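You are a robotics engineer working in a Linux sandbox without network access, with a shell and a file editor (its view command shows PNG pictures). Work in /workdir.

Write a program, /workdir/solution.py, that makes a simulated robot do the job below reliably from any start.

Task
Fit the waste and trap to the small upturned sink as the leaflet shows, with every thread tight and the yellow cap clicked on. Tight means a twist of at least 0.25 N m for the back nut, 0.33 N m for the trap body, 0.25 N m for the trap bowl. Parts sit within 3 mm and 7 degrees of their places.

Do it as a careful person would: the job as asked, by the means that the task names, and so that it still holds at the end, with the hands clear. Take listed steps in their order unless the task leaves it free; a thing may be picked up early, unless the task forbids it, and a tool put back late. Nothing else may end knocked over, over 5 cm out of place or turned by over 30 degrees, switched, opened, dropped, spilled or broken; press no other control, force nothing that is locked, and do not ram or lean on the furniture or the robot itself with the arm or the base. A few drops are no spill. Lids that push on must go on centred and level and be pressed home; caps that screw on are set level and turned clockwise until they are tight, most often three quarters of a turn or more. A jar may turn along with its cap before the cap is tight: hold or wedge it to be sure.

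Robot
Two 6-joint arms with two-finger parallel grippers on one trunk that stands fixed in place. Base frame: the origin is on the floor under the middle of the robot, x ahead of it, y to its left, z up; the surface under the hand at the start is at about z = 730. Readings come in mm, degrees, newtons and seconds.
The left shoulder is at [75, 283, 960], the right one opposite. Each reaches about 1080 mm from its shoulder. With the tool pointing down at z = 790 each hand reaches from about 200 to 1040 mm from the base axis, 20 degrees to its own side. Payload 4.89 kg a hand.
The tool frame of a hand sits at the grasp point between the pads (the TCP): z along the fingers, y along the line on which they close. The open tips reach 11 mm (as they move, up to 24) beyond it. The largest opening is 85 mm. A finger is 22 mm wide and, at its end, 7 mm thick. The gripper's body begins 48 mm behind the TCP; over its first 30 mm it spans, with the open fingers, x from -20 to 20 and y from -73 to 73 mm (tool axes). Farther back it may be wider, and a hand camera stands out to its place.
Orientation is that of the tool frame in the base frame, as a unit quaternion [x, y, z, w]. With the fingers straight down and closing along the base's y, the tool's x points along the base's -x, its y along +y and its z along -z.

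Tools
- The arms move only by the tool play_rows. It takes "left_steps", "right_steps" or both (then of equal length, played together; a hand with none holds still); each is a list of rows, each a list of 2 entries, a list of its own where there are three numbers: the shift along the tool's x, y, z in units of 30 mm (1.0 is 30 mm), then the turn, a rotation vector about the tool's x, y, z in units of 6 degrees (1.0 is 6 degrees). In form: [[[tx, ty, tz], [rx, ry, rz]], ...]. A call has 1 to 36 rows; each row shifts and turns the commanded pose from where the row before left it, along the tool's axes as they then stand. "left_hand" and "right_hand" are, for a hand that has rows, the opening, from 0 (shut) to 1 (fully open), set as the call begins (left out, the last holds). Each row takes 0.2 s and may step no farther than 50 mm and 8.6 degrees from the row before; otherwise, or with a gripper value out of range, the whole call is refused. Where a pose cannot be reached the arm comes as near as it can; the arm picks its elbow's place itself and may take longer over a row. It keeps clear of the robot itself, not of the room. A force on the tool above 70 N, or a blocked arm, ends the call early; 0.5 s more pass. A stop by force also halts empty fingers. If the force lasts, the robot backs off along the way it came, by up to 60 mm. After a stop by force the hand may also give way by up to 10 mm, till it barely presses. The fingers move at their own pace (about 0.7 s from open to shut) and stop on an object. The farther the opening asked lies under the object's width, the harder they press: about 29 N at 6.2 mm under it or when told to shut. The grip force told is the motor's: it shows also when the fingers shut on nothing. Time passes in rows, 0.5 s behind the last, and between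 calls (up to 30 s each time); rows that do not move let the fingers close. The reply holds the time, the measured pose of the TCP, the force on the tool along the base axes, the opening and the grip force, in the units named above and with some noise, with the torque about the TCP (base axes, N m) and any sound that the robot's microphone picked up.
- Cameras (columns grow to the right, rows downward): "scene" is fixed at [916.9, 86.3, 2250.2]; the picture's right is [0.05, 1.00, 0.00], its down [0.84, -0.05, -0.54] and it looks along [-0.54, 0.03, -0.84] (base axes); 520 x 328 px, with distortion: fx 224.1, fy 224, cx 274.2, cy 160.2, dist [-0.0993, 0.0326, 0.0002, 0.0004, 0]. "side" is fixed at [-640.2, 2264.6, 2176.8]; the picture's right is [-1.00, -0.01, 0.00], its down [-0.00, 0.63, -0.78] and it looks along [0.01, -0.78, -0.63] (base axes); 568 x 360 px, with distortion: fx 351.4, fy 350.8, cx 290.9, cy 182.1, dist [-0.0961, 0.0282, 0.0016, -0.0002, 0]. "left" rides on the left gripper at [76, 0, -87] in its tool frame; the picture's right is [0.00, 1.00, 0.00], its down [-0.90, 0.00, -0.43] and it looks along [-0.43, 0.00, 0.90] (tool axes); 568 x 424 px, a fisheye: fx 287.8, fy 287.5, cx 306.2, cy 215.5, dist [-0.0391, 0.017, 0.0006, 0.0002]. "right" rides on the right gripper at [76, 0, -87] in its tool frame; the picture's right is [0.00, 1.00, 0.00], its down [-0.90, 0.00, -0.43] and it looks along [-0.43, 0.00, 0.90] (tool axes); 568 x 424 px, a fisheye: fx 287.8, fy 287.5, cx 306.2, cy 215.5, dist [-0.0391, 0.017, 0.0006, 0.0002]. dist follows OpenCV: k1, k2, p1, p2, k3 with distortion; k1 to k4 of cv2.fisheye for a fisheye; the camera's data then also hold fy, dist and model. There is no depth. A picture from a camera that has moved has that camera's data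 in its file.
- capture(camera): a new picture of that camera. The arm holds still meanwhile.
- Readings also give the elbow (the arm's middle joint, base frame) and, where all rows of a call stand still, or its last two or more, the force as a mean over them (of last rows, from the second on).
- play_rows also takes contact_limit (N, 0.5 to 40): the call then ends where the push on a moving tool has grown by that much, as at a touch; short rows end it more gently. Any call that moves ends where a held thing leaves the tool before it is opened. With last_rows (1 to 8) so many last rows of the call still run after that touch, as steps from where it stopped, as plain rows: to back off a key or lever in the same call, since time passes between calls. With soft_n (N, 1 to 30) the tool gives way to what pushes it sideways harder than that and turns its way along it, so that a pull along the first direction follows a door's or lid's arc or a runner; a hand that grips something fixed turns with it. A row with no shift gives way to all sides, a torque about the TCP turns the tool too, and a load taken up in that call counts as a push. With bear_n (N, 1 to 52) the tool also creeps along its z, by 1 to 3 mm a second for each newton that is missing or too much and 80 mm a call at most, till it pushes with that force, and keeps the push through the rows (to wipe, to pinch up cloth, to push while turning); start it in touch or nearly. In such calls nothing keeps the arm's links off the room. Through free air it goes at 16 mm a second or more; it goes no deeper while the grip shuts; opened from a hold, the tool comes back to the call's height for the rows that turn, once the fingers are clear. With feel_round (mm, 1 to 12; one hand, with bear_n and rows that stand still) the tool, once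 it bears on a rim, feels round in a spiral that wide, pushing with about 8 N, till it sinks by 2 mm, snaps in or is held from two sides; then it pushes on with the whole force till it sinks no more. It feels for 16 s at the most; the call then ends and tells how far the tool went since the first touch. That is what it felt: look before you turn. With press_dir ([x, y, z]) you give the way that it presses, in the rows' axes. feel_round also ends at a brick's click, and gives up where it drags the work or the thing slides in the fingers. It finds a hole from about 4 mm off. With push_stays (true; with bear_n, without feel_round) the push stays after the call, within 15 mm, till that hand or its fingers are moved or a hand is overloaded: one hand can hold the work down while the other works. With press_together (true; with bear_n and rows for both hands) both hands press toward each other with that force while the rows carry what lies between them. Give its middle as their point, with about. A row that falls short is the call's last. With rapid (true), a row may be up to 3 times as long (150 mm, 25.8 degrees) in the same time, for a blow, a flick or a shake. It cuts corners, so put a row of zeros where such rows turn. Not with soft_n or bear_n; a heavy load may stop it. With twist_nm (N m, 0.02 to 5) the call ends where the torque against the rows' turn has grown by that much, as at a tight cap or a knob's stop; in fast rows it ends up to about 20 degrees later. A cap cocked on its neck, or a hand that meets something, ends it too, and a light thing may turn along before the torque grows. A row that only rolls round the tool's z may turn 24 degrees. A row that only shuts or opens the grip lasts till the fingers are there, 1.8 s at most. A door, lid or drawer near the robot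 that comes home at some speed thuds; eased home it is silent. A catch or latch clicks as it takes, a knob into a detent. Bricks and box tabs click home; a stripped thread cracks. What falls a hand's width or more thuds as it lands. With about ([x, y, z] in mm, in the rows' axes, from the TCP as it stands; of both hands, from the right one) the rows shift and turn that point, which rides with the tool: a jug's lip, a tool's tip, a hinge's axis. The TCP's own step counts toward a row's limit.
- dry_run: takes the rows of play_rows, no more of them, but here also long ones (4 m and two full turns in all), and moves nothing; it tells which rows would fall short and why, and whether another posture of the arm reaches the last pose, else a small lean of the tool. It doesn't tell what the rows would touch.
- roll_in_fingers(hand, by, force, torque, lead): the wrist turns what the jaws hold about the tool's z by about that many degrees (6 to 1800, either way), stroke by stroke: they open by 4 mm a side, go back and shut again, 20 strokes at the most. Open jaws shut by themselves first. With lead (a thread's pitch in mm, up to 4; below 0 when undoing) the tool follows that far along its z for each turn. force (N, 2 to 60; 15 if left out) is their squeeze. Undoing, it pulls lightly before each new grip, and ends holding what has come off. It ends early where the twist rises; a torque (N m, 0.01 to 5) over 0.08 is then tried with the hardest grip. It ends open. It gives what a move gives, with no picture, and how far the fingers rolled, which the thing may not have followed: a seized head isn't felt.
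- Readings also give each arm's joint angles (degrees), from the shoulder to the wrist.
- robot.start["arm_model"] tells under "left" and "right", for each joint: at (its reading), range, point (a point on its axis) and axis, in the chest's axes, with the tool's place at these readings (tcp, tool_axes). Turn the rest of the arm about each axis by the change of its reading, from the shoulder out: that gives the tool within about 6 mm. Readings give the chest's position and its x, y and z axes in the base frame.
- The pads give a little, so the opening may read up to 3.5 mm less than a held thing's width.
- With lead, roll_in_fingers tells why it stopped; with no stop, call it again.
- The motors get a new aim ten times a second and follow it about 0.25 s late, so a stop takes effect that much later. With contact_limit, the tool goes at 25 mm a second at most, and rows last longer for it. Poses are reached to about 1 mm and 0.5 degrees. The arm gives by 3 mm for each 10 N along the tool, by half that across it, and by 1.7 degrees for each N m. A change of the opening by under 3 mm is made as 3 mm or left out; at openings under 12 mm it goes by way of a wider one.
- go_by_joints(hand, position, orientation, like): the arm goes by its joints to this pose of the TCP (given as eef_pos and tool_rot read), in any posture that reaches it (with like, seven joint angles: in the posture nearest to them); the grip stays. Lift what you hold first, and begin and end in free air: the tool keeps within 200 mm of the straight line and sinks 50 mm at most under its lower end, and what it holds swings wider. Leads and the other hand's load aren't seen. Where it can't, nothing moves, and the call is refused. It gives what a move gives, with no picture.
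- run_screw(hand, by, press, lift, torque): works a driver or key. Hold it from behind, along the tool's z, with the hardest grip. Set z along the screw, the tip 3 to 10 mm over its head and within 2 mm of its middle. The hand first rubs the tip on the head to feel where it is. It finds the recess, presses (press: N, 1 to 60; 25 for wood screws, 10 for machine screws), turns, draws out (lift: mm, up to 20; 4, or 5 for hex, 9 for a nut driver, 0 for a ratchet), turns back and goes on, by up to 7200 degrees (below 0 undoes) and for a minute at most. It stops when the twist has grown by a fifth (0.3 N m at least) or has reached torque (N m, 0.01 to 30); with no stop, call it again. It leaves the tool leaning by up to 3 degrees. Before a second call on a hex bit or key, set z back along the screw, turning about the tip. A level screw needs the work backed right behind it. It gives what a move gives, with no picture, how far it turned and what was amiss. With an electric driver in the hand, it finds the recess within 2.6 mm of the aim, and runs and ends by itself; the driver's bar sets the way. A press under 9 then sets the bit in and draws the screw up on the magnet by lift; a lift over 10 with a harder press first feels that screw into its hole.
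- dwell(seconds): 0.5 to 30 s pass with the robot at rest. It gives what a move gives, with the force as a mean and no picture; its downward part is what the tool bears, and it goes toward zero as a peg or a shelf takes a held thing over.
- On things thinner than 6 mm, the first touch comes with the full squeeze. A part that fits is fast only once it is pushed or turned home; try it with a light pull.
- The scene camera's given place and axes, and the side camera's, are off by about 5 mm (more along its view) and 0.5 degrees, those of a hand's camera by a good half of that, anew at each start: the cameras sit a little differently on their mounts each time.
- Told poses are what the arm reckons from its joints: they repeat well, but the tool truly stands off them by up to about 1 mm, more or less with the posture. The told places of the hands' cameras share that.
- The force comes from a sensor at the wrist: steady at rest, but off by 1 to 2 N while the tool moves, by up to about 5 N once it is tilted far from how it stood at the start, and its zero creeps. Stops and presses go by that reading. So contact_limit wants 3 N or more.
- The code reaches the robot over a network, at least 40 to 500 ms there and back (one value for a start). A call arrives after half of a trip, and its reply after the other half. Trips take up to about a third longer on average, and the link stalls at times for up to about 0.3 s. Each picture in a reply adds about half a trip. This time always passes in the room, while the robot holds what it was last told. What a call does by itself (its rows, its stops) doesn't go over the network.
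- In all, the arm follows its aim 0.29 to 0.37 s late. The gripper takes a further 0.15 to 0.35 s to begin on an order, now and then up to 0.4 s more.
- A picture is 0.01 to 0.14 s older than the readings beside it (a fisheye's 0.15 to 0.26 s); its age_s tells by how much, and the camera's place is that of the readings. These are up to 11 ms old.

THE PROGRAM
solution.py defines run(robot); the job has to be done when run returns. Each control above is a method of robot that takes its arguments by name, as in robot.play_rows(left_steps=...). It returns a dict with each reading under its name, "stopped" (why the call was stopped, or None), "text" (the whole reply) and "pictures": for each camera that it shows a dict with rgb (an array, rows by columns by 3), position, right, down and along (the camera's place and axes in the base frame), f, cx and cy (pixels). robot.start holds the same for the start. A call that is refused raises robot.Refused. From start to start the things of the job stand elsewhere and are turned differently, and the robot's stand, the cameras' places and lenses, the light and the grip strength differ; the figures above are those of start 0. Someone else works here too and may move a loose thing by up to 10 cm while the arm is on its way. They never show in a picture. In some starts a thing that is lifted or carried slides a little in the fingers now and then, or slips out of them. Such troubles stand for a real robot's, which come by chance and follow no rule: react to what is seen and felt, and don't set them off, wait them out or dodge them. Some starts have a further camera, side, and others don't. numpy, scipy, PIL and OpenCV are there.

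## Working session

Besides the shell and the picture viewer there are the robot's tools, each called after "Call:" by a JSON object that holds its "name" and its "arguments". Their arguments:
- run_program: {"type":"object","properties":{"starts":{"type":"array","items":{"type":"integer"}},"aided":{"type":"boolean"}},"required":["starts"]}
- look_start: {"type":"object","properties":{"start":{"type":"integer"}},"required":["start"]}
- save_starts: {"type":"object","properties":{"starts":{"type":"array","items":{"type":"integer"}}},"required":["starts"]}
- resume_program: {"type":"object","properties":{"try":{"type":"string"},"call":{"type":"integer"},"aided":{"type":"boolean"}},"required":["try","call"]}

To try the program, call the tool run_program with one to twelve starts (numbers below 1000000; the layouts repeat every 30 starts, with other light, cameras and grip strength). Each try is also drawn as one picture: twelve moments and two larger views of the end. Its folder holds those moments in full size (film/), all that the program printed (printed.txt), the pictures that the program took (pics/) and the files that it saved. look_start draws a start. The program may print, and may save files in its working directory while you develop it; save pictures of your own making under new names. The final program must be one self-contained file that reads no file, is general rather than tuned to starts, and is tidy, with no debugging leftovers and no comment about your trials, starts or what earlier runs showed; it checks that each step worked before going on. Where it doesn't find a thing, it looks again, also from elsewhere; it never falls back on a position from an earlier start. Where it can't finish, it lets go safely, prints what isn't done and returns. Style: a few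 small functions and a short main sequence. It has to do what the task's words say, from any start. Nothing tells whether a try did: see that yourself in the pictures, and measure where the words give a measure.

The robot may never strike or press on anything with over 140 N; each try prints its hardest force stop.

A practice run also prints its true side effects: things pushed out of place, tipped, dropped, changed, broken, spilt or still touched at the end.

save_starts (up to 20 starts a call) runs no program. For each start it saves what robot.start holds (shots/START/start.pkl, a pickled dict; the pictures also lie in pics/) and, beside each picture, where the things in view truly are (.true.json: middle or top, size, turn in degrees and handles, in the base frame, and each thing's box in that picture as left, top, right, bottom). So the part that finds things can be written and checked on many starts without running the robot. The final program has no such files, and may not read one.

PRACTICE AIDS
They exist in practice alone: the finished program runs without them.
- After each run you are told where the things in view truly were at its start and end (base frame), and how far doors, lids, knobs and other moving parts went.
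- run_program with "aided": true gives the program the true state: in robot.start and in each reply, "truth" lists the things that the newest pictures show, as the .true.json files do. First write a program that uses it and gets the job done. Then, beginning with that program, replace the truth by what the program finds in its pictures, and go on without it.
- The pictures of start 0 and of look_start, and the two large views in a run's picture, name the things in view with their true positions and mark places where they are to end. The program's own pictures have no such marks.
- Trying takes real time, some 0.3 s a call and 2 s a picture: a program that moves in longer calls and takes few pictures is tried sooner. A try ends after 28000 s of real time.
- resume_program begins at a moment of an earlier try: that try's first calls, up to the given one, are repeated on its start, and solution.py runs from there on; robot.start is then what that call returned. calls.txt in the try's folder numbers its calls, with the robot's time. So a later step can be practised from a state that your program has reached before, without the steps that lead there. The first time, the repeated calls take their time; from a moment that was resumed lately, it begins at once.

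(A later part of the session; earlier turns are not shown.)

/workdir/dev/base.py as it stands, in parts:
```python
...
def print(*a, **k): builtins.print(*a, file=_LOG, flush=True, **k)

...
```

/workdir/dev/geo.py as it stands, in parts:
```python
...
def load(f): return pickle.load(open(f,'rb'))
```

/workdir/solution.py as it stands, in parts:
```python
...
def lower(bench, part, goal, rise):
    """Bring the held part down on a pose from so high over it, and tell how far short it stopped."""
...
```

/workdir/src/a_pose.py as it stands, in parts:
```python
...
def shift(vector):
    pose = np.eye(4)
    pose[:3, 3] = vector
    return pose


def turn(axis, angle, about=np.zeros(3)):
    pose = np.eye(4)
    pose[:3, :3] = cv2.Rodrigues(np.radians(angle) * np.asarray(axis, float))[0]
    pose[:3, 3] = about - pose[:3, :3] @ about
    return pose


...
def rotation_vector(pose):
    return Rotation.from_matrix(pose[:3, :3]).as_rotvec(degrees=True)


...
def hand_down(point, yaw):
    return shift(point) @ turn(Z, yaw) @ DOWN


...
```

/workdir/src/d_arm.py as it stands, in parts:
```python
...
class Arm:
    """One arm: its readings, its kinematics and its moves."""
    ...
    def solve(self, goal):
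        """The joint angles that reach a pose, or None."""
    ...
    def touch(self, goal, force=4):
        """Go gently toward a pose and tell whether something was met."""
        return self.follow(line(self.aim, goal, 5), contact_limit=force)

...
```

```bash
cd /workdir; cut -c1-190 runs/032_start0/log.txt | sed "s/'//g; s/contact_limit/cl/; s/the force on the tool changed by as much/STOP/" | head -170
```

```text
[19 15] cal 8 start (0.5,0.5,-2.1) (569.5,-64.5,881.1) mount (0.3,-0.2,-0.2) grade 0.58 [[570.0, -65.0, 811.0]]
[25 22]   survey back nut v10 0.67 (85.1,343.1,-140.4) t12 err(-0.3,0.6,-1.3) tt12
[25 26]   survey lower washer v10 0.61 (-100.1,184.9,-132.2) t3 err(-0.5,0.5,-2.1) tt0
[25 28]   survey upper washer v10 0.59 (-100.0,269.9,-132.6) t7 err(-0.5,0.5,-2.5) tt0
[25 35]   survey overflow collar v10 0.68 (22.8,184.1,-131.5) t179 y57 err(-0.5,0.3,-1.4) tt0 ty71
[40 50] cal 7 start (-1.2,-0.1,-6.4) (570.7,-64.3,884.5) mount (0.7,3.1,1.5) grade 0.63 [[570.0, -65.0, 811.0]]
[46 57]   survey trap seal v20 0.49 (99.2,-185.2,-130.7) t3 err(-1.2,0.4,-0.6) tt0
[52 63] examine trap seal v25 0.54 (99.9,-185.0,-130.5) t0 err(-0.6,0.5,-0.4) tt0 
[52 80]   survey trap body v20 0.58 (-118.2,-302.6,-113.8) t89 y-13 err(-0.6,0.4,0.2) tt90 ty-36
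[52 85]   survey trap bowl v20 0.66 (18.8,-203.5,-119.6) t2 err(-0.7,-0.0,-2.5) tt0
[52 89]   survey dip tube v20 0.53 (-148.9,-212.1,-107.5) t179 err(-0.4,0.5,-1.4) tt0
[58 99] examine dip tube v28 0.56 (-149.0,-212.0,-107.0) t0 err(-0.5,0.5,-0.9) tt0 
[65 106] examine lower washer v31 0.56 (-99.9,184.9,-130.5) t0 err(-0.4,0.5,-0.4) tt0 
[65 107]   plan seat_goals open 73 room 2.9 tilt 0 yaw -15 -> (0,0,-60) tilt 0 yaw -0 room 3.4
[69 111]        {cl: 6} 9 (-99.9,185.1,-116.6) F (-0.5,-0.5,0.4) Tz 0.01 w 73.3 q7 5.7  
[71 112]   picked w 58.1 (-100.0,185.1,-106.5) t0 err(-0.5,0.6,-1.4) tt2
[73 114]   in hand v33 w 58.1 slid (-0.5,-0.0,0.1) (-0.0,-0.2,-0.0) (1.0,-0.0,16.1) t0 err(0.5,0.5,-1.8) tt2
[75 117]        {cl: 4} 16 (-0.0,-0.3,-43.8) F (-0.2,-0.2,0.7) Tz 0.0 w 58.1 q7 32.5 stopped in row 16 (left hand): the force 
[75 117]   lowered short 2.1 (0.4,-0.3,-57.9) t0 err(-0.1,0.2,-1.8) tt3
[83 123] examine lower washer v36 0.47 (-0.4,-0.0,-62.5) t0 err(-0.8,0.5,-1.4) tt0 mis(0.4,0.0,0.0,0.0)
[83 123] == DONE lower washer
[89 130] examine overflow collar v39 0.65 (22.8,183.9,-131.0) t0 y71 err(-0.6,0.1,-0.9) tt0 ty71 
[89 130]   plan seat_goals open 69 room 8.7 tilt 0 yaw 71 -> (0,0,-49) tilt 0 yaw -90 room 5.6
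[93 133]        {cl: 6} 8 (22.0,184.0,-115.9) F (-0.3,-0.2,0.1) Tz 0.02 w 68.8 q7 87.6  
[95 135]   picked w 52.8 (22.0,184.3,-105.6) t0 y71 err(-0.3,0.5,0.5) tt0 ty71
[97 138]   in hand v41 w 52.8 slid (-0.1,-0.0,0.4) (-0.0,-0.2,-0.1) (1.2,-0.6,24.0) t0 y-90 err(-0.2,0.4,-0.9) tt0 ty-89
[99 140]        {cl: 4} 16 (0.2,-1.3,-32.7) F (-0.1,0.1,0.7) Tz 0.01 w 52.8 q7 -57.5 stopped in row 16 (left hand): the force 
[99 140]   lowered short 1.1 (0.2,-1.4,-47.5) t0 y-90 err(-0.3,0.6,-0.4) tt0 ty-90
[107 146] examine overflow collar v44 0.60 (-0.0,-0.8,-47.7) t1 y-90 err(-0.5,1.2,-0.7) tt0 ty-90 mis(0.8,0.9,1.1,-0.1)
[107 146] == DONE overflow collar
[113 152] examine upper washer v47 0.55 (-100.1,269.8,-130.5) t0 err(-0.5,0.3,-0.4) tt0 
[113 153]   plan seat_goals open 73 room 2.9 tilt 0 yaw 30 -> (0,0,-35) tilt 0 yaw -75 room 2.5
[117 156]        {cl: 6} 8 (-100.7,269.7,-116.3) F (-0.3,-0.4,0.0) Tz 0.0 w 73.3 q7 40.9  
[119 158]   picked w 58.1 (-101.0,269.8,-105.4) t0 err(-1.5,0.4,-2.3) tt3
[121 161]   in hand v49 w 58.1 slid (-0.5,-0.0,-0.1) (-0.0,-1.4,-0.0) (1.8,-0.7,16.5) t1 err(0.4,-0.2,-2.4) tt3
[123 163]        {cl: 4} 11 (0.2,0.6,-20.4) F (-0.3,-0.4,0.9) Tz 0.0 w 58.1 q7 -41.9 stopped in row 11 (left hand): the force 
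[123 163]   lowered short 0.7 (0.2,0.4,-34.3) t0 err(-0.2,0.9,-2.2) tt3
[131 169] examine upper washer v52 0.48 (0.1,0.0,-33.9) t0 err(-0.4,0.6,0.2) tt0 mis(0.1,1.1,0.2,0.0)
[131 169] == DONE upper washer
[137 176] examine back nut v55 0.62 (84.8,342.7,-139.1) t12 err(-0.7,0.3,-0.0) tt12 
[137 176]   plan seat_goals open 71 room 8.7 tilt 12 yaw 89 -> (0,0,-18) tilt 0 yaw 135 room 8.6
[141 179]        {cl: 6} 8 (84.7,345.5,-123.4) F (-0.5,0.1,-0.2) Tz -0.02 w 70.7 q7 85.0  
[143 180]   picked w 55.1 (84.6,342.5,-113.8) t12 err(-0.8,0.1,0.3) tt12
[145 183]   in hand v57 w 55.1 slid (-0.7,-0.0,0.4) (-0.0,0.0,0.0) (-0.3,0.5,21.1) t0 err(-0.8,0.1,0.2) tt2
[147 186]        {cl: 4} 9 (0.5,-0.5,-1.9) F (-0.3,-0.8,0.8) Tz 0.04 w 54.7 q7 167.8 stopped in row 9 (left hand): the force  
[147 186]   lowered short 0.5 (-0.1,0.1,-17.3) t0 err(-0.6,0.7,-0.2) tt0
[148 188]        {bear_n: 8} 2 (0.5,-0.5,-1.9) F (-2.2,0.7,10.4) Tz 0.02 w 54.7 q7 167.8  
[149 197]        {bear_n: 8, twist_nm: 0.2} 25 (0.3,-0.0,-3.2) F (0.8,-3.0,7.9) Tz 0.05 w 54.7 q7 -32.3  
[150 199]        {bear_n: 1} 2 (0.2,0.1,-3.2) F (2.0,-4.1,1.4) Tz 0.03 w 54.7 q7 -32.4  
[158 205] examine back nut v60 0.57 (-0.1,0.2,-19.4) t2 err(-0.6,0.8,-1.3) tt0 mis(0.2,5.9,1.5,0.0)
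[161 207]        {cl: 6} 9 (-0.4,-0.6,-4.6) F (-0.6,-0.6,0.2) Tz 0.01 w 71.1 q7 162.6  
[163 220]        {bear_n: 8, twist_nm: 0.12} 36 (0.1,-0.4,-4.9) F (-1.5,1.8,8.9) Tz 0.04 w 55.5 q7 20.1  
[164 233]        {bear_n: 8, twist_nm: 0.12} 36 (0.3,-0.3,-6.0) F (-0.8,1.1,7.0) Tz 0.05 w 55.5 q7 -123.1  
[165 235]        {bear_n: 1} 2 (0.3,-0.3,-6.0) F (-0.3,-0.2,0.6) Tz 0.04 w 55.5 q7 -123.1  
[171 240]        {cl: 6} 9 (-0.1,0.3,-7.3) F (-0.4,-0.5,0.3) Tz 0.02 w 70.7 q7 162.6  
[173 252]        {bear_n: 8, twist_nm: 0.12} 36 (0.8,-0.6,-7.7) F (0.7,-3.4,7.9) Tz 0.05 w 55.9 q7 19.5  
[174 263]        {bear_n: 8, twist_nm: 0.12} 36 (-0.5,-0.6,-8.7) F (3.0,-3.9,7.2) Tz 0.04 w 55.9 q7 -123.4  
[175 264]        {bear_n: 1} 2 (-0.8,-0.0,-9.1) F (2.3,-2.5,0.5) Tz -0.01 w 55.9 q7 -123.6  
[181 269]        {cl: 6} 9 (0.3,-0.3,-8.9) F (-0.6,-0.4,0.2) Tz 0.01 w 70.7 q7 161.2  
[183 285]        {bear_n: 8, twist_nm: 0.12} 36 (-0.5,0.3,-9.4) F (-5.8,2.1,7.6) Tz 0.05 w 54.7 q7 19.2  
[184 295]        {bear_n: 8, twist_nm: 0.12} 36 (1.4,0.4,-10.4) F (1.1,-1.9,8.2) Tz 0.04 w 54.7 q7 -123.0  
[185 297]        {bear_n: 1} 2 (1.4,0.4,-10.4) F (1.6,-2.5,0.6) Tz 0.02 w 54.7 q7 -123.0  
[191 302]        {cl: 6} 9 (-0.2,-0.5,-11.0) F (-0.6,-0.4,0.1) Tz 0.01 w 71.1 q7 162.2  
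[193 305]        {bear_n: 8, twist_nm: 0.12} 36 (0.4,-0.0,-10.4) F (0.5,0.4,0.9) Tz -0.12 w 55.5 q7 141.4 stopped in row 7 (left hand): the torque 
[194 306]        {bear_n: 16} 1 (0.4,-0.0,-10.4) F (-1.8,1.9,11.7) Tz 0.17 w 55.5 q7 139.4  
[195 307]        {bear_n: 16} 1 (0.5,-0.0,-10.4) F (-2.6,1.7,14.3) Tz 0.24 w 55.5 q7 136.4  
[196 308]        {bear_n: 16} 1 (0.5,-0.0,-10.5) F (-4.2,2.2,16.7) Tz 0.37 w 55.5 q7 133.5  
[197 310]        {bear_n: 16} 1 (0.5,-0.1,-10.6) F (-3.3,1.6,14.9) Tz 0.41 w 55.9 q7 130.9  
[198 311]        {bear_n: 16} 1 (0.6,-0.6,-11.6) F (-3.5,1.1,15.2) Tz 0.46 w 55.9 q7 127.9  
[199 312]        {bear_n: 1} 2 (0.6,-0.6,-11.5) F (-1.5,0.3,1.7) Tz 0.28 w 55.9 q7 127.5  
[201 313]   screwed True Tz 0.46 (0.3,-0.4,-26.2) t0 err(-0.1,0.2,-2.1) tt0
[207 318] examine back nut v63 0.49 (0.2,0.2,-24.5) t1 err(-0.3,0.8,-0.4) tt0 mis(0.3,0.8,1.0,0.0)
[207 318] == DONE back nut
[213 324] examine tail seal v66 0.66 (121.9,185.8,-136.5) t0 err(-0.6,0.3,-0.4) tt0 
[213 324]   plan seat_goals open 54 room 8.5 tilt 0 yaw -5 -> (0,0,2) tilt 0 yaw -0 room 4.0
[217 327]        {cl: 6} 8 (122.1,186.0,-116.1) F (-0.3,-0.5,0.0) Tz 0.01 w 54.7 q7 9.9  
[219 328]   picked w 23.6 (121.6,186.5,-111.8) t0 err(-0.8,1.0,-0.7) tt0
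[220 330]   in hand v67 w 23.6 slid (0.0,0.0,0.0) (0.0,0.0,0.0) (-0.0,-0.3,20.2) t0 err(-0.5,0.2,-0.7) tt0
[222 332]        {cl: 4} 5 (0.4,0.2,24.4) F (-0.7,-0.6,0.5) Tz 0.01 w 23.6 q7 32.1 stopped in row 5 (left hand): the force  
[222 332]   lowered short 2.5 (0.4,0.1,4.0) t0 err(-0.1,0.7,0.1) tt0
[230 339] examine tail seal v70 0.61 (-0.1,-0.0,-1.6) t1 err(-0.6,0.5,-0.5) tt0 mis(0.1,0.9,0.5,0.0)
[230 339] == DONE tail seal
[237 350] examine trap body v73 0.61 (-118.1,-302.5,-114.1) t90 y-13 err(-0.5,0.6,-0.0) tt90 ty-36 
[237 350]   plan seat_goals none
[237 351]   plan table_goals open 58 room 7.5 tilt 46 yaw 51 -> (-90,-280,-109) tilt 45 yaw 60 room 7.5
[241 355]        {cl: 6} 8 (-146.7,-343.3,-107.6) F (0.0,-0.5,-0.2) Tz 0.02 w 58.1 q7 -110.5  
[243 358]   picked w 47.5 (-115.7,-304.5,-89.4) t90 y-13 err(-0.1,-0.5,-0.3) tt90 ty-37
[245 360]   in hand v75 w 47.5 slid (1.2,0.0,-1.9) (0.0,-0.7,1.0) (-89.6,-279.1,-91.8) t1 y-1 err(1.2,2.4,-1.7) tt0 ty0
[247 362]        {cl: 4} 4 (-85.3,-274.1,-62.9) F (-0.4,0.8,0.1) Tz 0.1 w 47.5 q7 -40.1 stopped in row 4 (right hand): the force 
[247 362]   lowered short -0.9 (-89.3,-280.0,-109.9) t0 y-0 err(0.6,2.6,-1.9) tt1 ty0
[255 373] examine trap body v78 0.59 (-90.4,-281.9,-109.0) t0 y-0 err(-0.5,0.7,-0.9) tt0 ty0 
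[255 373]   plan seat_goals open 70 room 8.4 tilt 0 yaw -0 -> (0,0,28) tilt 0 yaw -78 room 8.4
[259 376]        {cl: 6} 9 (-90.8,-282.0,-87.1) F (0.4,-0.1,0.4) Tz 0.01 w 69.9 q7 -8.4  
[261 378]   picked w 54.7 (-91.4,-281.8,-84.3) t0 y0 err(-1.5,-0.2,-1.2) tt0 ty0
[263 381]   in hand v80 w 54.7 slid (0.0,0.0,0.3) (0.0,-0.7,0.7) (0.2,-0.3,51.1) t1 y-79 err(-0.8,-0.2,-1.8) tt0 ty-78
[265 382]        {cl: 4} 5 (0.2,-0.5,57.7) F (0.1,0.1,-0.9) Tz -0.01 w 54.7 q7 99.4 stopped in row 5 (right hand): the force 
[265 382]   lowered short 6.8 (0.2,-0.1,35.3) t0 y-78 err(-0.8,0.1,-1.6) tt1 ty-77
[266 403]        {bear_n: 8, feel_round: 4} 2 (-0.0,-0.8,48.6) F (4.4,1.9,7.1) Tz -0.06 w 54.7 q7 99.7  
[267 404]        {bear_n: 8} 2 (-0.0,-0.8,48.6) F (4.2,2.1,7.2) Tz -0.06 w 54.7 q7 99.7  
[268 407]        {bear_n: 8, twist_nm: 0.2} 9 (-0.4,-1.2,48.2) F (4.5,-0.2,7.8) Tz 0.03 w 54.7 q7 168.1  
[269 408]        {bear_n: 1} 2 (-1.3,-1.4,48.1) F (4.2,0.5,-0.4) Tz -0.01 w 54.7 q7 168.3  
[277 414] examine trap body v83 0.58 (-0.4,-0.6,27.0) t1 y-146 err(-0.6,0.5,-0.9) tt0 ty-146 mis(0.7,6.0,0.8,-55.7)
[280 416]        {cl: 6} 8 (0.3,0.3,49.2) F (-0.1,-0.2,0.4) Tz -0.01 w 70.3 q7 -11.7  
[282 430]        {bear_n: 8, twist_nm: 0.12} 34 (-1.2,0.0,48.5) F (-4.3,-3.3,7.9) Tz 0.06 w 54.7 q7 122.6  
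[283 431]        {bear_n: 1} 2 (-1.2,0.0,48.5) F (-2.5,-1.2,1.2) Tz 0.06 w 54.7 q7 123.0  
[288 434]        {cl: 6} 9 (-0.1,0.3,48.4) F (-0.1,-0.3,0.2) Tz 0.0 w 70.3 q7 -57.2  
[290 443]        {bear_n: 8, twist_nm: 0.12} 23 (-0.0,1.6,47.7) F (-1.7,6.4,7.3) Tz 0.06 w 54.7 q7 33.0  
[291 449]        {bear_n: 8, twist_nm: 0.12} 23 (2.5,0.2,47.1) F (2.6,5.7,7.6) Tz 0.06 w 54.7 q7 122.8  
[292 451]        {bear_n: 1} 2 (2.3,-0.4,47.3) F (1.8,4.1,1.5) Tz 0.02 w 54.7 q7 122.9  
[297 454]        {cl: 6} 8 (-0.0,0.1,47.6) F (-0.2,-0.1,0.3) Tz 0.02 w 70.3 q7 -57.4  
[299 461]        {bear_n: 8, twist_nm: 0.12} 23 (1.6,-2.2,47.9) F (3.0,-6.5,8.2) Tz 0.07 w 54.7 q7 32.5  
[300 467]        {bear_n: 8, twist_nm: 0.12} 23 (-2.6,-1.6,47.4) F (-0.5,-5.8,6.6) Tz 0.04 w 54.7 q7 123.1  
[301 469]        {bear_n: 1} 2 (-2.8,-1.1,47.4) F (0.6,-3.4,0.1) Tz -0.01 w 54.7 q7 123.2  
[306 472]        {cl: 6} 9 (-0.2,-0.5,46.0) F (0.1,-0.1,0.0) Tz 0.02 w 70.3 q7 -56.3  
[308 479]        {bear_n: 8, twist_nm: 0.12} 23 (-1.2,1.4,45.7) F (-4.5,5.1,9.0) Tz 0.06 w 54.7 q7 33.2  
[309 485]        {bear_n: 8, twist_nm: 0.12} 23 (1.5,1.4,45.2) F (-4.2,4.8,8.9) Tz 0.04 w 54.7 q7 123.0  
[310 486]        {bear_n: 1} 2 (2.1,0.8,45.1) F (-2.2,4.1,2.0) Tz 0.0 w 54.7 q7 123.0  
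[315 490]        {cl: 6} 9 (-0.1,0.0,44.7) F (-0.3,0.1,0.1) Tz 0.01 w 70.3 q7 -57.0  
[317 500]        {bear_n: 8, twist_nm: 0.12} 23 (1.0,-0.4,44.1) F (-0.2,-0.9,10.2) Tz -0.06 w 54.7 q7 32.9  
[318 510]        {bear_n: 8, twist_nm: 0.12} 23 (-0.5,-1.3,43.5) F (1.2,1.2,7.3) Tz 0.06 w 54.7 q7 122.4  
[319 512]        {bear_n: 1} 2 (-0.8,-1.4,43.4) F (2.7,1.7,1.0) Tz 0.02 w 54.7 q7 122.5  
[324 516]        {cl: 6} 8 (0.1,-0.2,43.4) F (-0.1,0.6,0.7) Tz -0.01 w 70.3 q7 -57.1  
[326 526]        {bear_n: 8, twist_nm: 0.12} 23 (1.1,-1.7,42.6) F (0.2,-5.5,7.3) Tz 0.08 w 54.7 q7 32.9  
[327 534]        {bear_n: 8, twist_nm: 0.12} 23 (-1.3,-0.9,41.8) F (0.7,1.5,0.5) Tz -0.2 w 54.7 q7 112.0 stopped in row 22 (right hand): the torq 
[328 536]        {bear_n: 16} 1 (-1.4,-1.0,41.8) F (-1.0,-0.9,10.1) Tz 0.27 w 54.7 q7 113.8  
[329 537]        {bear_n: 16} 1 (-1.5,-1.0,41.7) F (-3.3,-1.7,15.2) Tz 0.48 w 54.7 q7 116.3  
[330 538]        {bear_n: 16} 1 (-1.6,-1.0,41.6) F (-3.3,-2.1,14.8) Tz 0.64 w 54.7 q7 118.8  
[331 539]        {bear_n: 1} 2 (-1.7,-1.0,41.6) F (-0.1,-0.2,0.1) Tz 0.08 w 54.7 q7 119.5  
[333 541]   screwed True Tz 0.64 (-1.8,-1.0,19.3) t0 y-97 err(-2.0,-2.8,-2.6) tt0 ty-97
[339 545] examine trap body v86 0.55 (-0.3,1.8,20.2) t1 y-97 err(-0.4,0.0,-1.8) tt0 ty-97 mis(1.8,-0.8,1.3,-6.8)
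[342 547]        {cl: 6} 8 (0.5,0.3,43.2) F (0.0,0.3,0.2) Tz 0.02 w 70.3 q7 -61.1  
[344 550]        {bear_n: 8, twist_nm: 0.12} 24 (0.4,0.3,43.3) F (-0.2,0.4,0.3) Tz -0.34 w 54.7 q7 -60.1 stopped in row 2 (right hand): the torqu 
[345 551]        {bear_n: 1} 2 (-0.0,0.2,43.3) F (-0.5,-0.4,0.3) Tz -0.15 w 54.7 q7 -60.8  
[347 553]   screwed True Tz 0.10 (-0.0,-0.3,20.2) t0 y-97 err(-1.1,-1.0,-1.7) tt0 ty-97
[353 558] examine trap body v89 0.54 (0.6,1.7,20.3) t1 y-97 err(-0.5,0.9,-1.6) tt0 ty-97 mis(1.8,-0.7,1.1,-7.0)
[356 561]        {cl: 6} 8 (-0.0,-0.4,43.6) F (-0.4,0.2,0.1) Tz 0.01 w 70.3 q7 -60.3  
[358 563]        {bear_n: 8, twist_nm: 0.12} 23 (-0.0,-0.5,42.7) F (-0.6,-0.5,0.7) Tz -0.53 w 54.7 q7 -59.4 stopped in row 2 (right hand): the torqu 
[359 565]        {bear_n: 1} 2 (-0.3,-0.6,42.7) F (-0.8,-0.2,-0.1) Tz -0.07 w 54.7 q7 -60.4  
[361 566]   screwed True Tz 0.21 (-0.1,-0.1,20.2) t0 y-97 err(-1.2,-0.9,-1.7) tt0 ty-97
[367 571] examine trap body v92 0.56 (0.2,1.4,20.6) t1 y-96 err(-0.9,0.6,-1.3) tt0 ty-97 mis(1.4,-0.4,1.3,-6.4)
[370 573]        {cl: 6} 9 (-0.0,0.3,42.7) F (-0.1,0.3,0.4) Tz 0.01 w 70.3 q7 -61.3  
[372 576]        {bear_n: 8, twist_nm: 0.12} 24 (0.2,0.2,42.3) F (1.6,-0.8,0.1) Tz -0.39 w 54.7 q7 -57.8 stopped in row 3 (right hand): the torqu 
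[373 577]        {bear_n: 1} 2 (-0.1,0.3,42.4) F (-1.5,-0.3,0.0) Tz -0.16 w 54.7 q7 -58.6  
[375 579]   screwed True Tz 0.01 (0.2,0.1,20.4) t0 y-99 err(-0.9,-0.7,-1.5) tt0 ty-99
[381 584] examine trap body v95 0.55 (1.0,1.5,20.8) t1 y-99 err(0.0,0.7,-1.1) tt0 ty-99 mis(1.8,-0.2,1.3,-9.0)
[384 587]        {cl: 6} 9 (0.2,0.4,43.4) F (0.1,0.2,-0.1) Tz 0.0 w 70.3 q7 -58.5  
[386 589]        {bear_n: 8, twist_nm: 0.12} 23 (0.2,0.4,43.1) F (-1.3,-1.4,3.9) Tz -0.59 w 54.7 q7 -56.5 stopped in row 3 (right hand): the torqu 
[387 591]        {bear_n: 1} 2 (-0.0,0.4,43.2) F (0.8,0.1,0.5) Tz -0.17 w 54.7 q7 -57.5  
[389 593]   screwed True Tz 0.03 (0.0,0.1,20.6) t0 y-100 err(-1.0,-0.7,-1.3) tt0 ty-99
[395 598] examine trap body v98 0.56 (0.8,1.4,20.5) t1 y-100 err(-0.2,0.6,-1.4) tt0 ty-99 mis(1.6,-0.5,1.0,-9.6)
[398 600]        {cl: 6} 8 (0.4,0.1,42.6) F (-0.4,0.6,0.2) Tz 0.01 w 70.3 q7 -57.6  
[400 603]        {bear_n: 8, twist_nm: 0.12} 23 (0.2,0.0,42.4) F (-1.3,-0.4,2.3) Tz -0.58 w 54.7 q7 -56.6 stopped in row 2 (right hand): the torqu 
[401 604]        {bear_n: 1} 2 (-0.1,-0.1,42.4) F (0.6,0.2,0.4) Tz -0.21 w 54.7 q7 -57.5  
[403 606]   screwed True Tz 0.02 (-0.2,-0.4,20.4) t0 y-100 err(-1.2,-1.2,-1.5) tt0 ty-99
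[409 611] examine trap body v101 0.54 (0.6,0.8,20.5) t0 y-99 err(-0.4,-0.0,-1.4) tt0 ty-99 mis(1.0,-0.5,0.3,-9.3)
[412 613]        {cl: 6} 9 (-0.0,-0.6,42.1) F (-0.3,0.2,0.2) Tz 0.02 w 70.3 q7 -58.1  
[414 616]        {bear_n: 8, twist_nm: 0.12} 23 (-0.2,-0.7,41.8) F (-1.3,-0.7,4.9) Tz -0.64 w 54.7 q7 -55.3 stopped in row 3 (right hand): the torqu 
[415 618]        {bear_n: 1} 2 (-0.5,-0.8,41.8) F (1.5,-0.5,0.0) Tz -0.13 w 54.7 q7 -56.2  
[417 619]   screwed True Tz 0.03 (-0.3,-0.2,20.3) t0 y-101 err(-1.2,-1.0,-1.6) tt0 ty-101
[417 619] !! TROUBLE in install the trap body would not go home
[418 620] END robot time 1075.2
```

```bash
cd /workdir; grep -v "{" runs/032_start11/log.txt | cut -c1-190 | tail -22
```

```text
[181 258] examine back nut v63 0.66 (-0.6,0.4,-19.7) t2 err(0.4,0.7,-4.6) tt0 mis(0.8,5.6,2.1,0.0)
[239 373]   screwed True Tz 0.45 (-0.1,-0.6,-24.5) t1 err(-0.1,-0.3,-3.5) tt0
[245 377] examine back nut v66 0.62 (0.4,-0.2,-24.4) t2 err(0.4,0.0,-3.4) tt0 mis(0.5,0.9,1.7,0.0)
[245 377] == DONE back nut
[251 383] examine tail seal v69 0.73 (147.3,164.6,-136.5) t0 err(0.3,-0.2,-3.5) tt0 
[251 384]   plan seat_goals open 54 room 8.5 tilt 0 yaw 0 -> (0,0,2) tilt 0 yaw 0 room 4.0
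[257 389]   picked w 23.7 (147.8,164.5,-112.2) t0 err(0.8,0.7,-2.2) tt0
[258 390]   in hand v70 w 23.7 slid (0.0,0.0,0.0) (-0.0,0.0,0.0) (-1.4,0.1,19.8) t0 err(0.6,0.3,-2.2) tt0
[260 392]   lowered short 5.9 (0.7,0.5,7.4) t0 err(0.7,0.7,-2.6) tt0
[269 401] examine tail seal v73 0.66 (-0.0,0.4,-1.7) t1 err(0.0,0.7,-3.7) tt0 mis(0.4,0.8,0.5,0.0)
[269 401] == DONE tail seal
[273 404] !! TROUBLE in go the right arm fell short
[278 407] !! TROUBLE in go the right arm fell short
[283 410] !! TROUBLE in go the right arm fell short
[288 413] !! TROUBLE in go the right arm fell short
[293 416] !! TROUBLE in go the right arm fell short
[298 419] !! TROUBLE in go the right arm fell short
[303 422] !! TROUBLE in go the right arm fell short
[308 425] !! TROUBLE in go the right arm fell short
[313 428] !! TROUBLE in go the right arm fell short
[315 429] !! TROUBLE in install the right arm fell short
[316 429] END robot time 718.3
```

```bash
cd /workdir; python3 - <<'E'
import pickle
for r in ('032_start11','032_start0'):
    V=pickle.load(open(f'runs/{r}/views.pkl','rb')); last=None
    for v in V:
        t=v['truth']; s=(t['small upturned sink'][0]['centre'],t['small upturned sink'][0]['yaw'],t['overflow collar'][0]['yaw'],t['wooden parts board'][0]['centre'],t['wooden parts board'][0]['yaw'])
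        if s!=last: print(r,v['n'],v['call'],s)
        last=s
E
sed -n 272,275p runs/032_start11/calls.txt | cut -c1-300; ls runs/032_start11
```

```text
032_start11 1 3 ([420.0, -115.0, 811.0], -90.0, 0.0, [420.0, -115.0, 742.0], -90.0)
032_start11 34 81 ([420.0, -114.0, 811.0], -89.0, 0.0, [420.0, -115.0, 742.0], -90.0)
032_start11 41 99 ([420.0, -114.0, 811.0], -89.0, -90.0, [420.0, -115.0, 742.0], -90.0)
032_start11 42 105 ([420.0, -114.0, 811.0], -89.0, -89.0, [420.0, -115.0, 742.0], -90.0)
032_start11 50 131 ([417.0, -115.0, 811.0], -88.0, -88.0, [420.0, -115.0, 742.0], -90.0)
032_start11 53 149 ([418.0, -115.0, 811.0], -88.0, -88.0, [420.0, -115.0, 742.0], -90.0)
032_start11 61 177 ([419.0, -115.0, 811.0], -88.0, -88.0, [420.0, -115.0, 742.0], -90.0)
032_start11 64 241 ([420.0, -115.0, 811.0], -88.0, -103.0, [420.0, -115.0, 742.0], -90.0)
032_start0 1 3 ([570.0, -65.0, 811.0], -90.0, 71.0, [570.0, -65.0, 742.0], -90.0)
032_start0 41 97 ([570.0, -65.0, 811.0], -90.0, -89.0, [570.0, -65.0, 742.0], -90.0)
032_start0 42 103 ([570.0, -65.0, 811.0], -90.0, -90.0, [570.0, -65.0, 742.0], -90.0)
032_start0 61 203 ([570.0, -65.0, 811.0], -90.0, -91.0, [570.0, -65.0, 742.0], -90.0)
032_start0 81 273 ([569.0, -66.0, 811.0], -91.0, -93.0, [570.0, -65.0, 742.0], -90.0)
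032_start0 84 335 ([569.0, -64.0, 811.0], -95.0, -96.0, [570.0, -65.0, 742.0], -90.0)
032_start0 87 349 ([571.0, -64.0, 811.0], -95.0, -96.0, [570.0, -65.0, 742.0], -90.0)
032_start0 90 363 ([570.0, -64.0, 811.0], -95.0, -96.0, [570.0, -65.0, 742.0], -90.0)
032_start0 93 377 ([571.0, -64.0, 811.0], -97.0, -98.0, [570.0, -65.0, 742.0], -90.0)
032_start0 96 391 ([571.0, -64.0, 811.0], -98.0, -99.0, [570.0, -65.0, 742.0], -90.0)
032_start0 99 405 ([571.0, -65.0, 811.0], -98.0, -99.0, [570.0, -65.0, 742.0], -90.0)
272 630.8 s capture
273 634.5 s play_rows
274 635.4 s play_rows
275 636.7 s play_rows
calls.txt
film
film.png
log.txt
pics
printed.txt
solution.py
views.pkl
```

```bash
cd /workdir; cat src/a_pose.py src/b_shape.py src/d_arm.py > solution.py; cat >> solution.py <<'E'
def run(robot):
    A = Arm(robot, 'right'); f=open('log.txt','w'); seen=set()
    for z, yaw, tilt in ((790,0,0),(870,0,0),(870,110,0),(870,-110,0),(1000,0,0),(1000,90,0),(790,0,45),(790,0,-45)):
        print('z',z,'yaw',yaw,'tilt',tilt,file=f)
        for y in (-150,-250,-340,-420,-500):
            s=''
            for x in range(180,381,20):
                g = shift([x,y,z]) @ turn(Y,tilt) @ hand_down([0,0,0],yaw)
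                st = inv(A.pose) @ g
                r = robot.dry_run(right_steps=[[(st[:3,3]/30).tolist(), (rotation_vector(st)/6).tolist()]])
                t = r['text']; ok = 'short' not in t or 'no row' in t.lower()
                key=''.join(c for c in t if not c.isdigit())[:150]
                if key not in seen and len(seen)<6: seen.add(key); print('   >>',t[:330].replace('\n',' | '),file=f)
                s += ('.' if ok else 'X') if A.solve(g) is not None else ('o' if ok else '-')
            print('  ',y,s,file=f)
E
```

```text
(no output)
```

Call:
{"name": "run_program", "arguments": {"starts": [11]}}

```text
start 11: the program ran to its end; ended at 55 s after 440 calls; force stops 0; side effects: none; picture: runs/033_start11/film.png
truly, at the start (base frame, mm): rubber washer middle [320.0, 70.0, 751.0], turned -90.0 degrees; overflow collar middle [431.0, 70.0, 751.0], turned 0.0 degrees; rubber washer middle [320.0, 155.0, 751.0], turned -90.0 degrees; tail seal middle [567.0, 50.0, 745.0], turned 115.0 degrees; dip tube middle [552.0, -394.0, 775.0], turned 59.0 degrees; trap seal middle [520.0, -300.0, 751.0], turned -90.0 degrees; back nut middle [447.0, 163.0, 747.0], turned 38.0 degrees; trap body middle [320.0, -340.0, 773.0], turned -90.0 degrees; trap bowl middle [428.0, -466.0, 754.0], turned 8.0 degrees; blanking cap middle [393.0, -368.0, 749.0], turned -65.0 degrees; small upturned sink middle [420.0, -115.0, 811.0], turned -90.0 degrees; wooden parts board middle [420.0, -115.0, 742.0], turned -90.0 degrees; waste leaflet middle [714.0, -139.0, 863.0], turned -87.0 degrees
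truly, at the end (base frame, mm): rubber washer middle [320.0, 70.0, 751.0], turned -90.0 degrees; overflow collar middle [431.0, 70.0, 751.0], turned 0.0 degrees; rubber washer middle [320.0, 155.0, 751.0], turned -90.0 degrees; tail seal middle [567.0, 50.0, 745.0], turned 115.0 degrees; dip tube middle [552.0, -394.0, 775.0], turned 59.0 degrees; trap seal middle [520.0, -300.0, 751.0], turned -90.0 degrees; back nut middle [447.0, 163.0, 747.0], turned 38.0 degrees; trap body middle [320.0, -340.0, 773.0], turned -90.0 degrees; trap bowl middle [428.0, -466.0, 754.0], turned 8.0 degrees; blanking cap middle [393.0, -368.0, 749.0], turned -65.0 degrees; small upturned sink middle [420.0, -115.0, 811.0], turned -90.0 degrees; wooden parts board middle [420.0, -115.0, 742.0], turned -90.0 degrees; waste leaflet middle [714.0, -139.0, 863.0], turned -87.0 degrees
```

```bash
cd /workdir; cat runs/033_start11/log.txt
```

```text
z 790 yaw 0 tilt 0
   >> every row is in reach
   -150 ...........
   >> right hand would fall short: row 1 (row 1: the arm would meet the robot's body; short by 93.0 mm and 0.0 degrees; another posture of the arm reaches the last pose)
   >> right hand would fall short: row 1 (row 1: the arm would meet the robot's body; short by 57.0 mm and 0.0 degrees; no clear posture reaches the last pose from here; it does with the tool turned by [-15.0, 0.0, 0.0] degrees about the base axes)
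   -250 -----......
   -340 -------....
   -420 --------...
   -500 -------....
z 870 yaw 0 tilt 0
   -150 ...........
   -250 XX.........
   -340 XXXXX......
   -420 -XXX.......
   -500 XXXX.......
z 870 yaw 110 tilt 0
   -150 ...........
   -250 ...........
   -340 XXX........
   -420 --XX.......
   -500 XX-oo......
z 870 yaw -110 tilt 0
   -150 ...........
   -250 ...........
   -340 XXXX.......
   -420 -XXXX......
   -500 XXX........
z 1000 yaw 0 tilt 0
   -150 ...........
   -250 ...........
   -340 XX.........
   -420 -XXXX......
   -500 XXXX.......
z 1000 yaw 90 tilt 0
   -150 ...........
   -250 ...........
   -340 XXX........
   -420 -XXXX......
   -500 --XX.......
z 790 yaw 0 tilt 45
   -150 ...........
   -250 ...........
   -340 ...........
   -420 ...........
   -500 ...........
z 790 yaw 0 tilt -45
   -150 XXXXXXXX...
   -250 -----------
   -340 -----------
   -420 -----------
   -500 -----------
```

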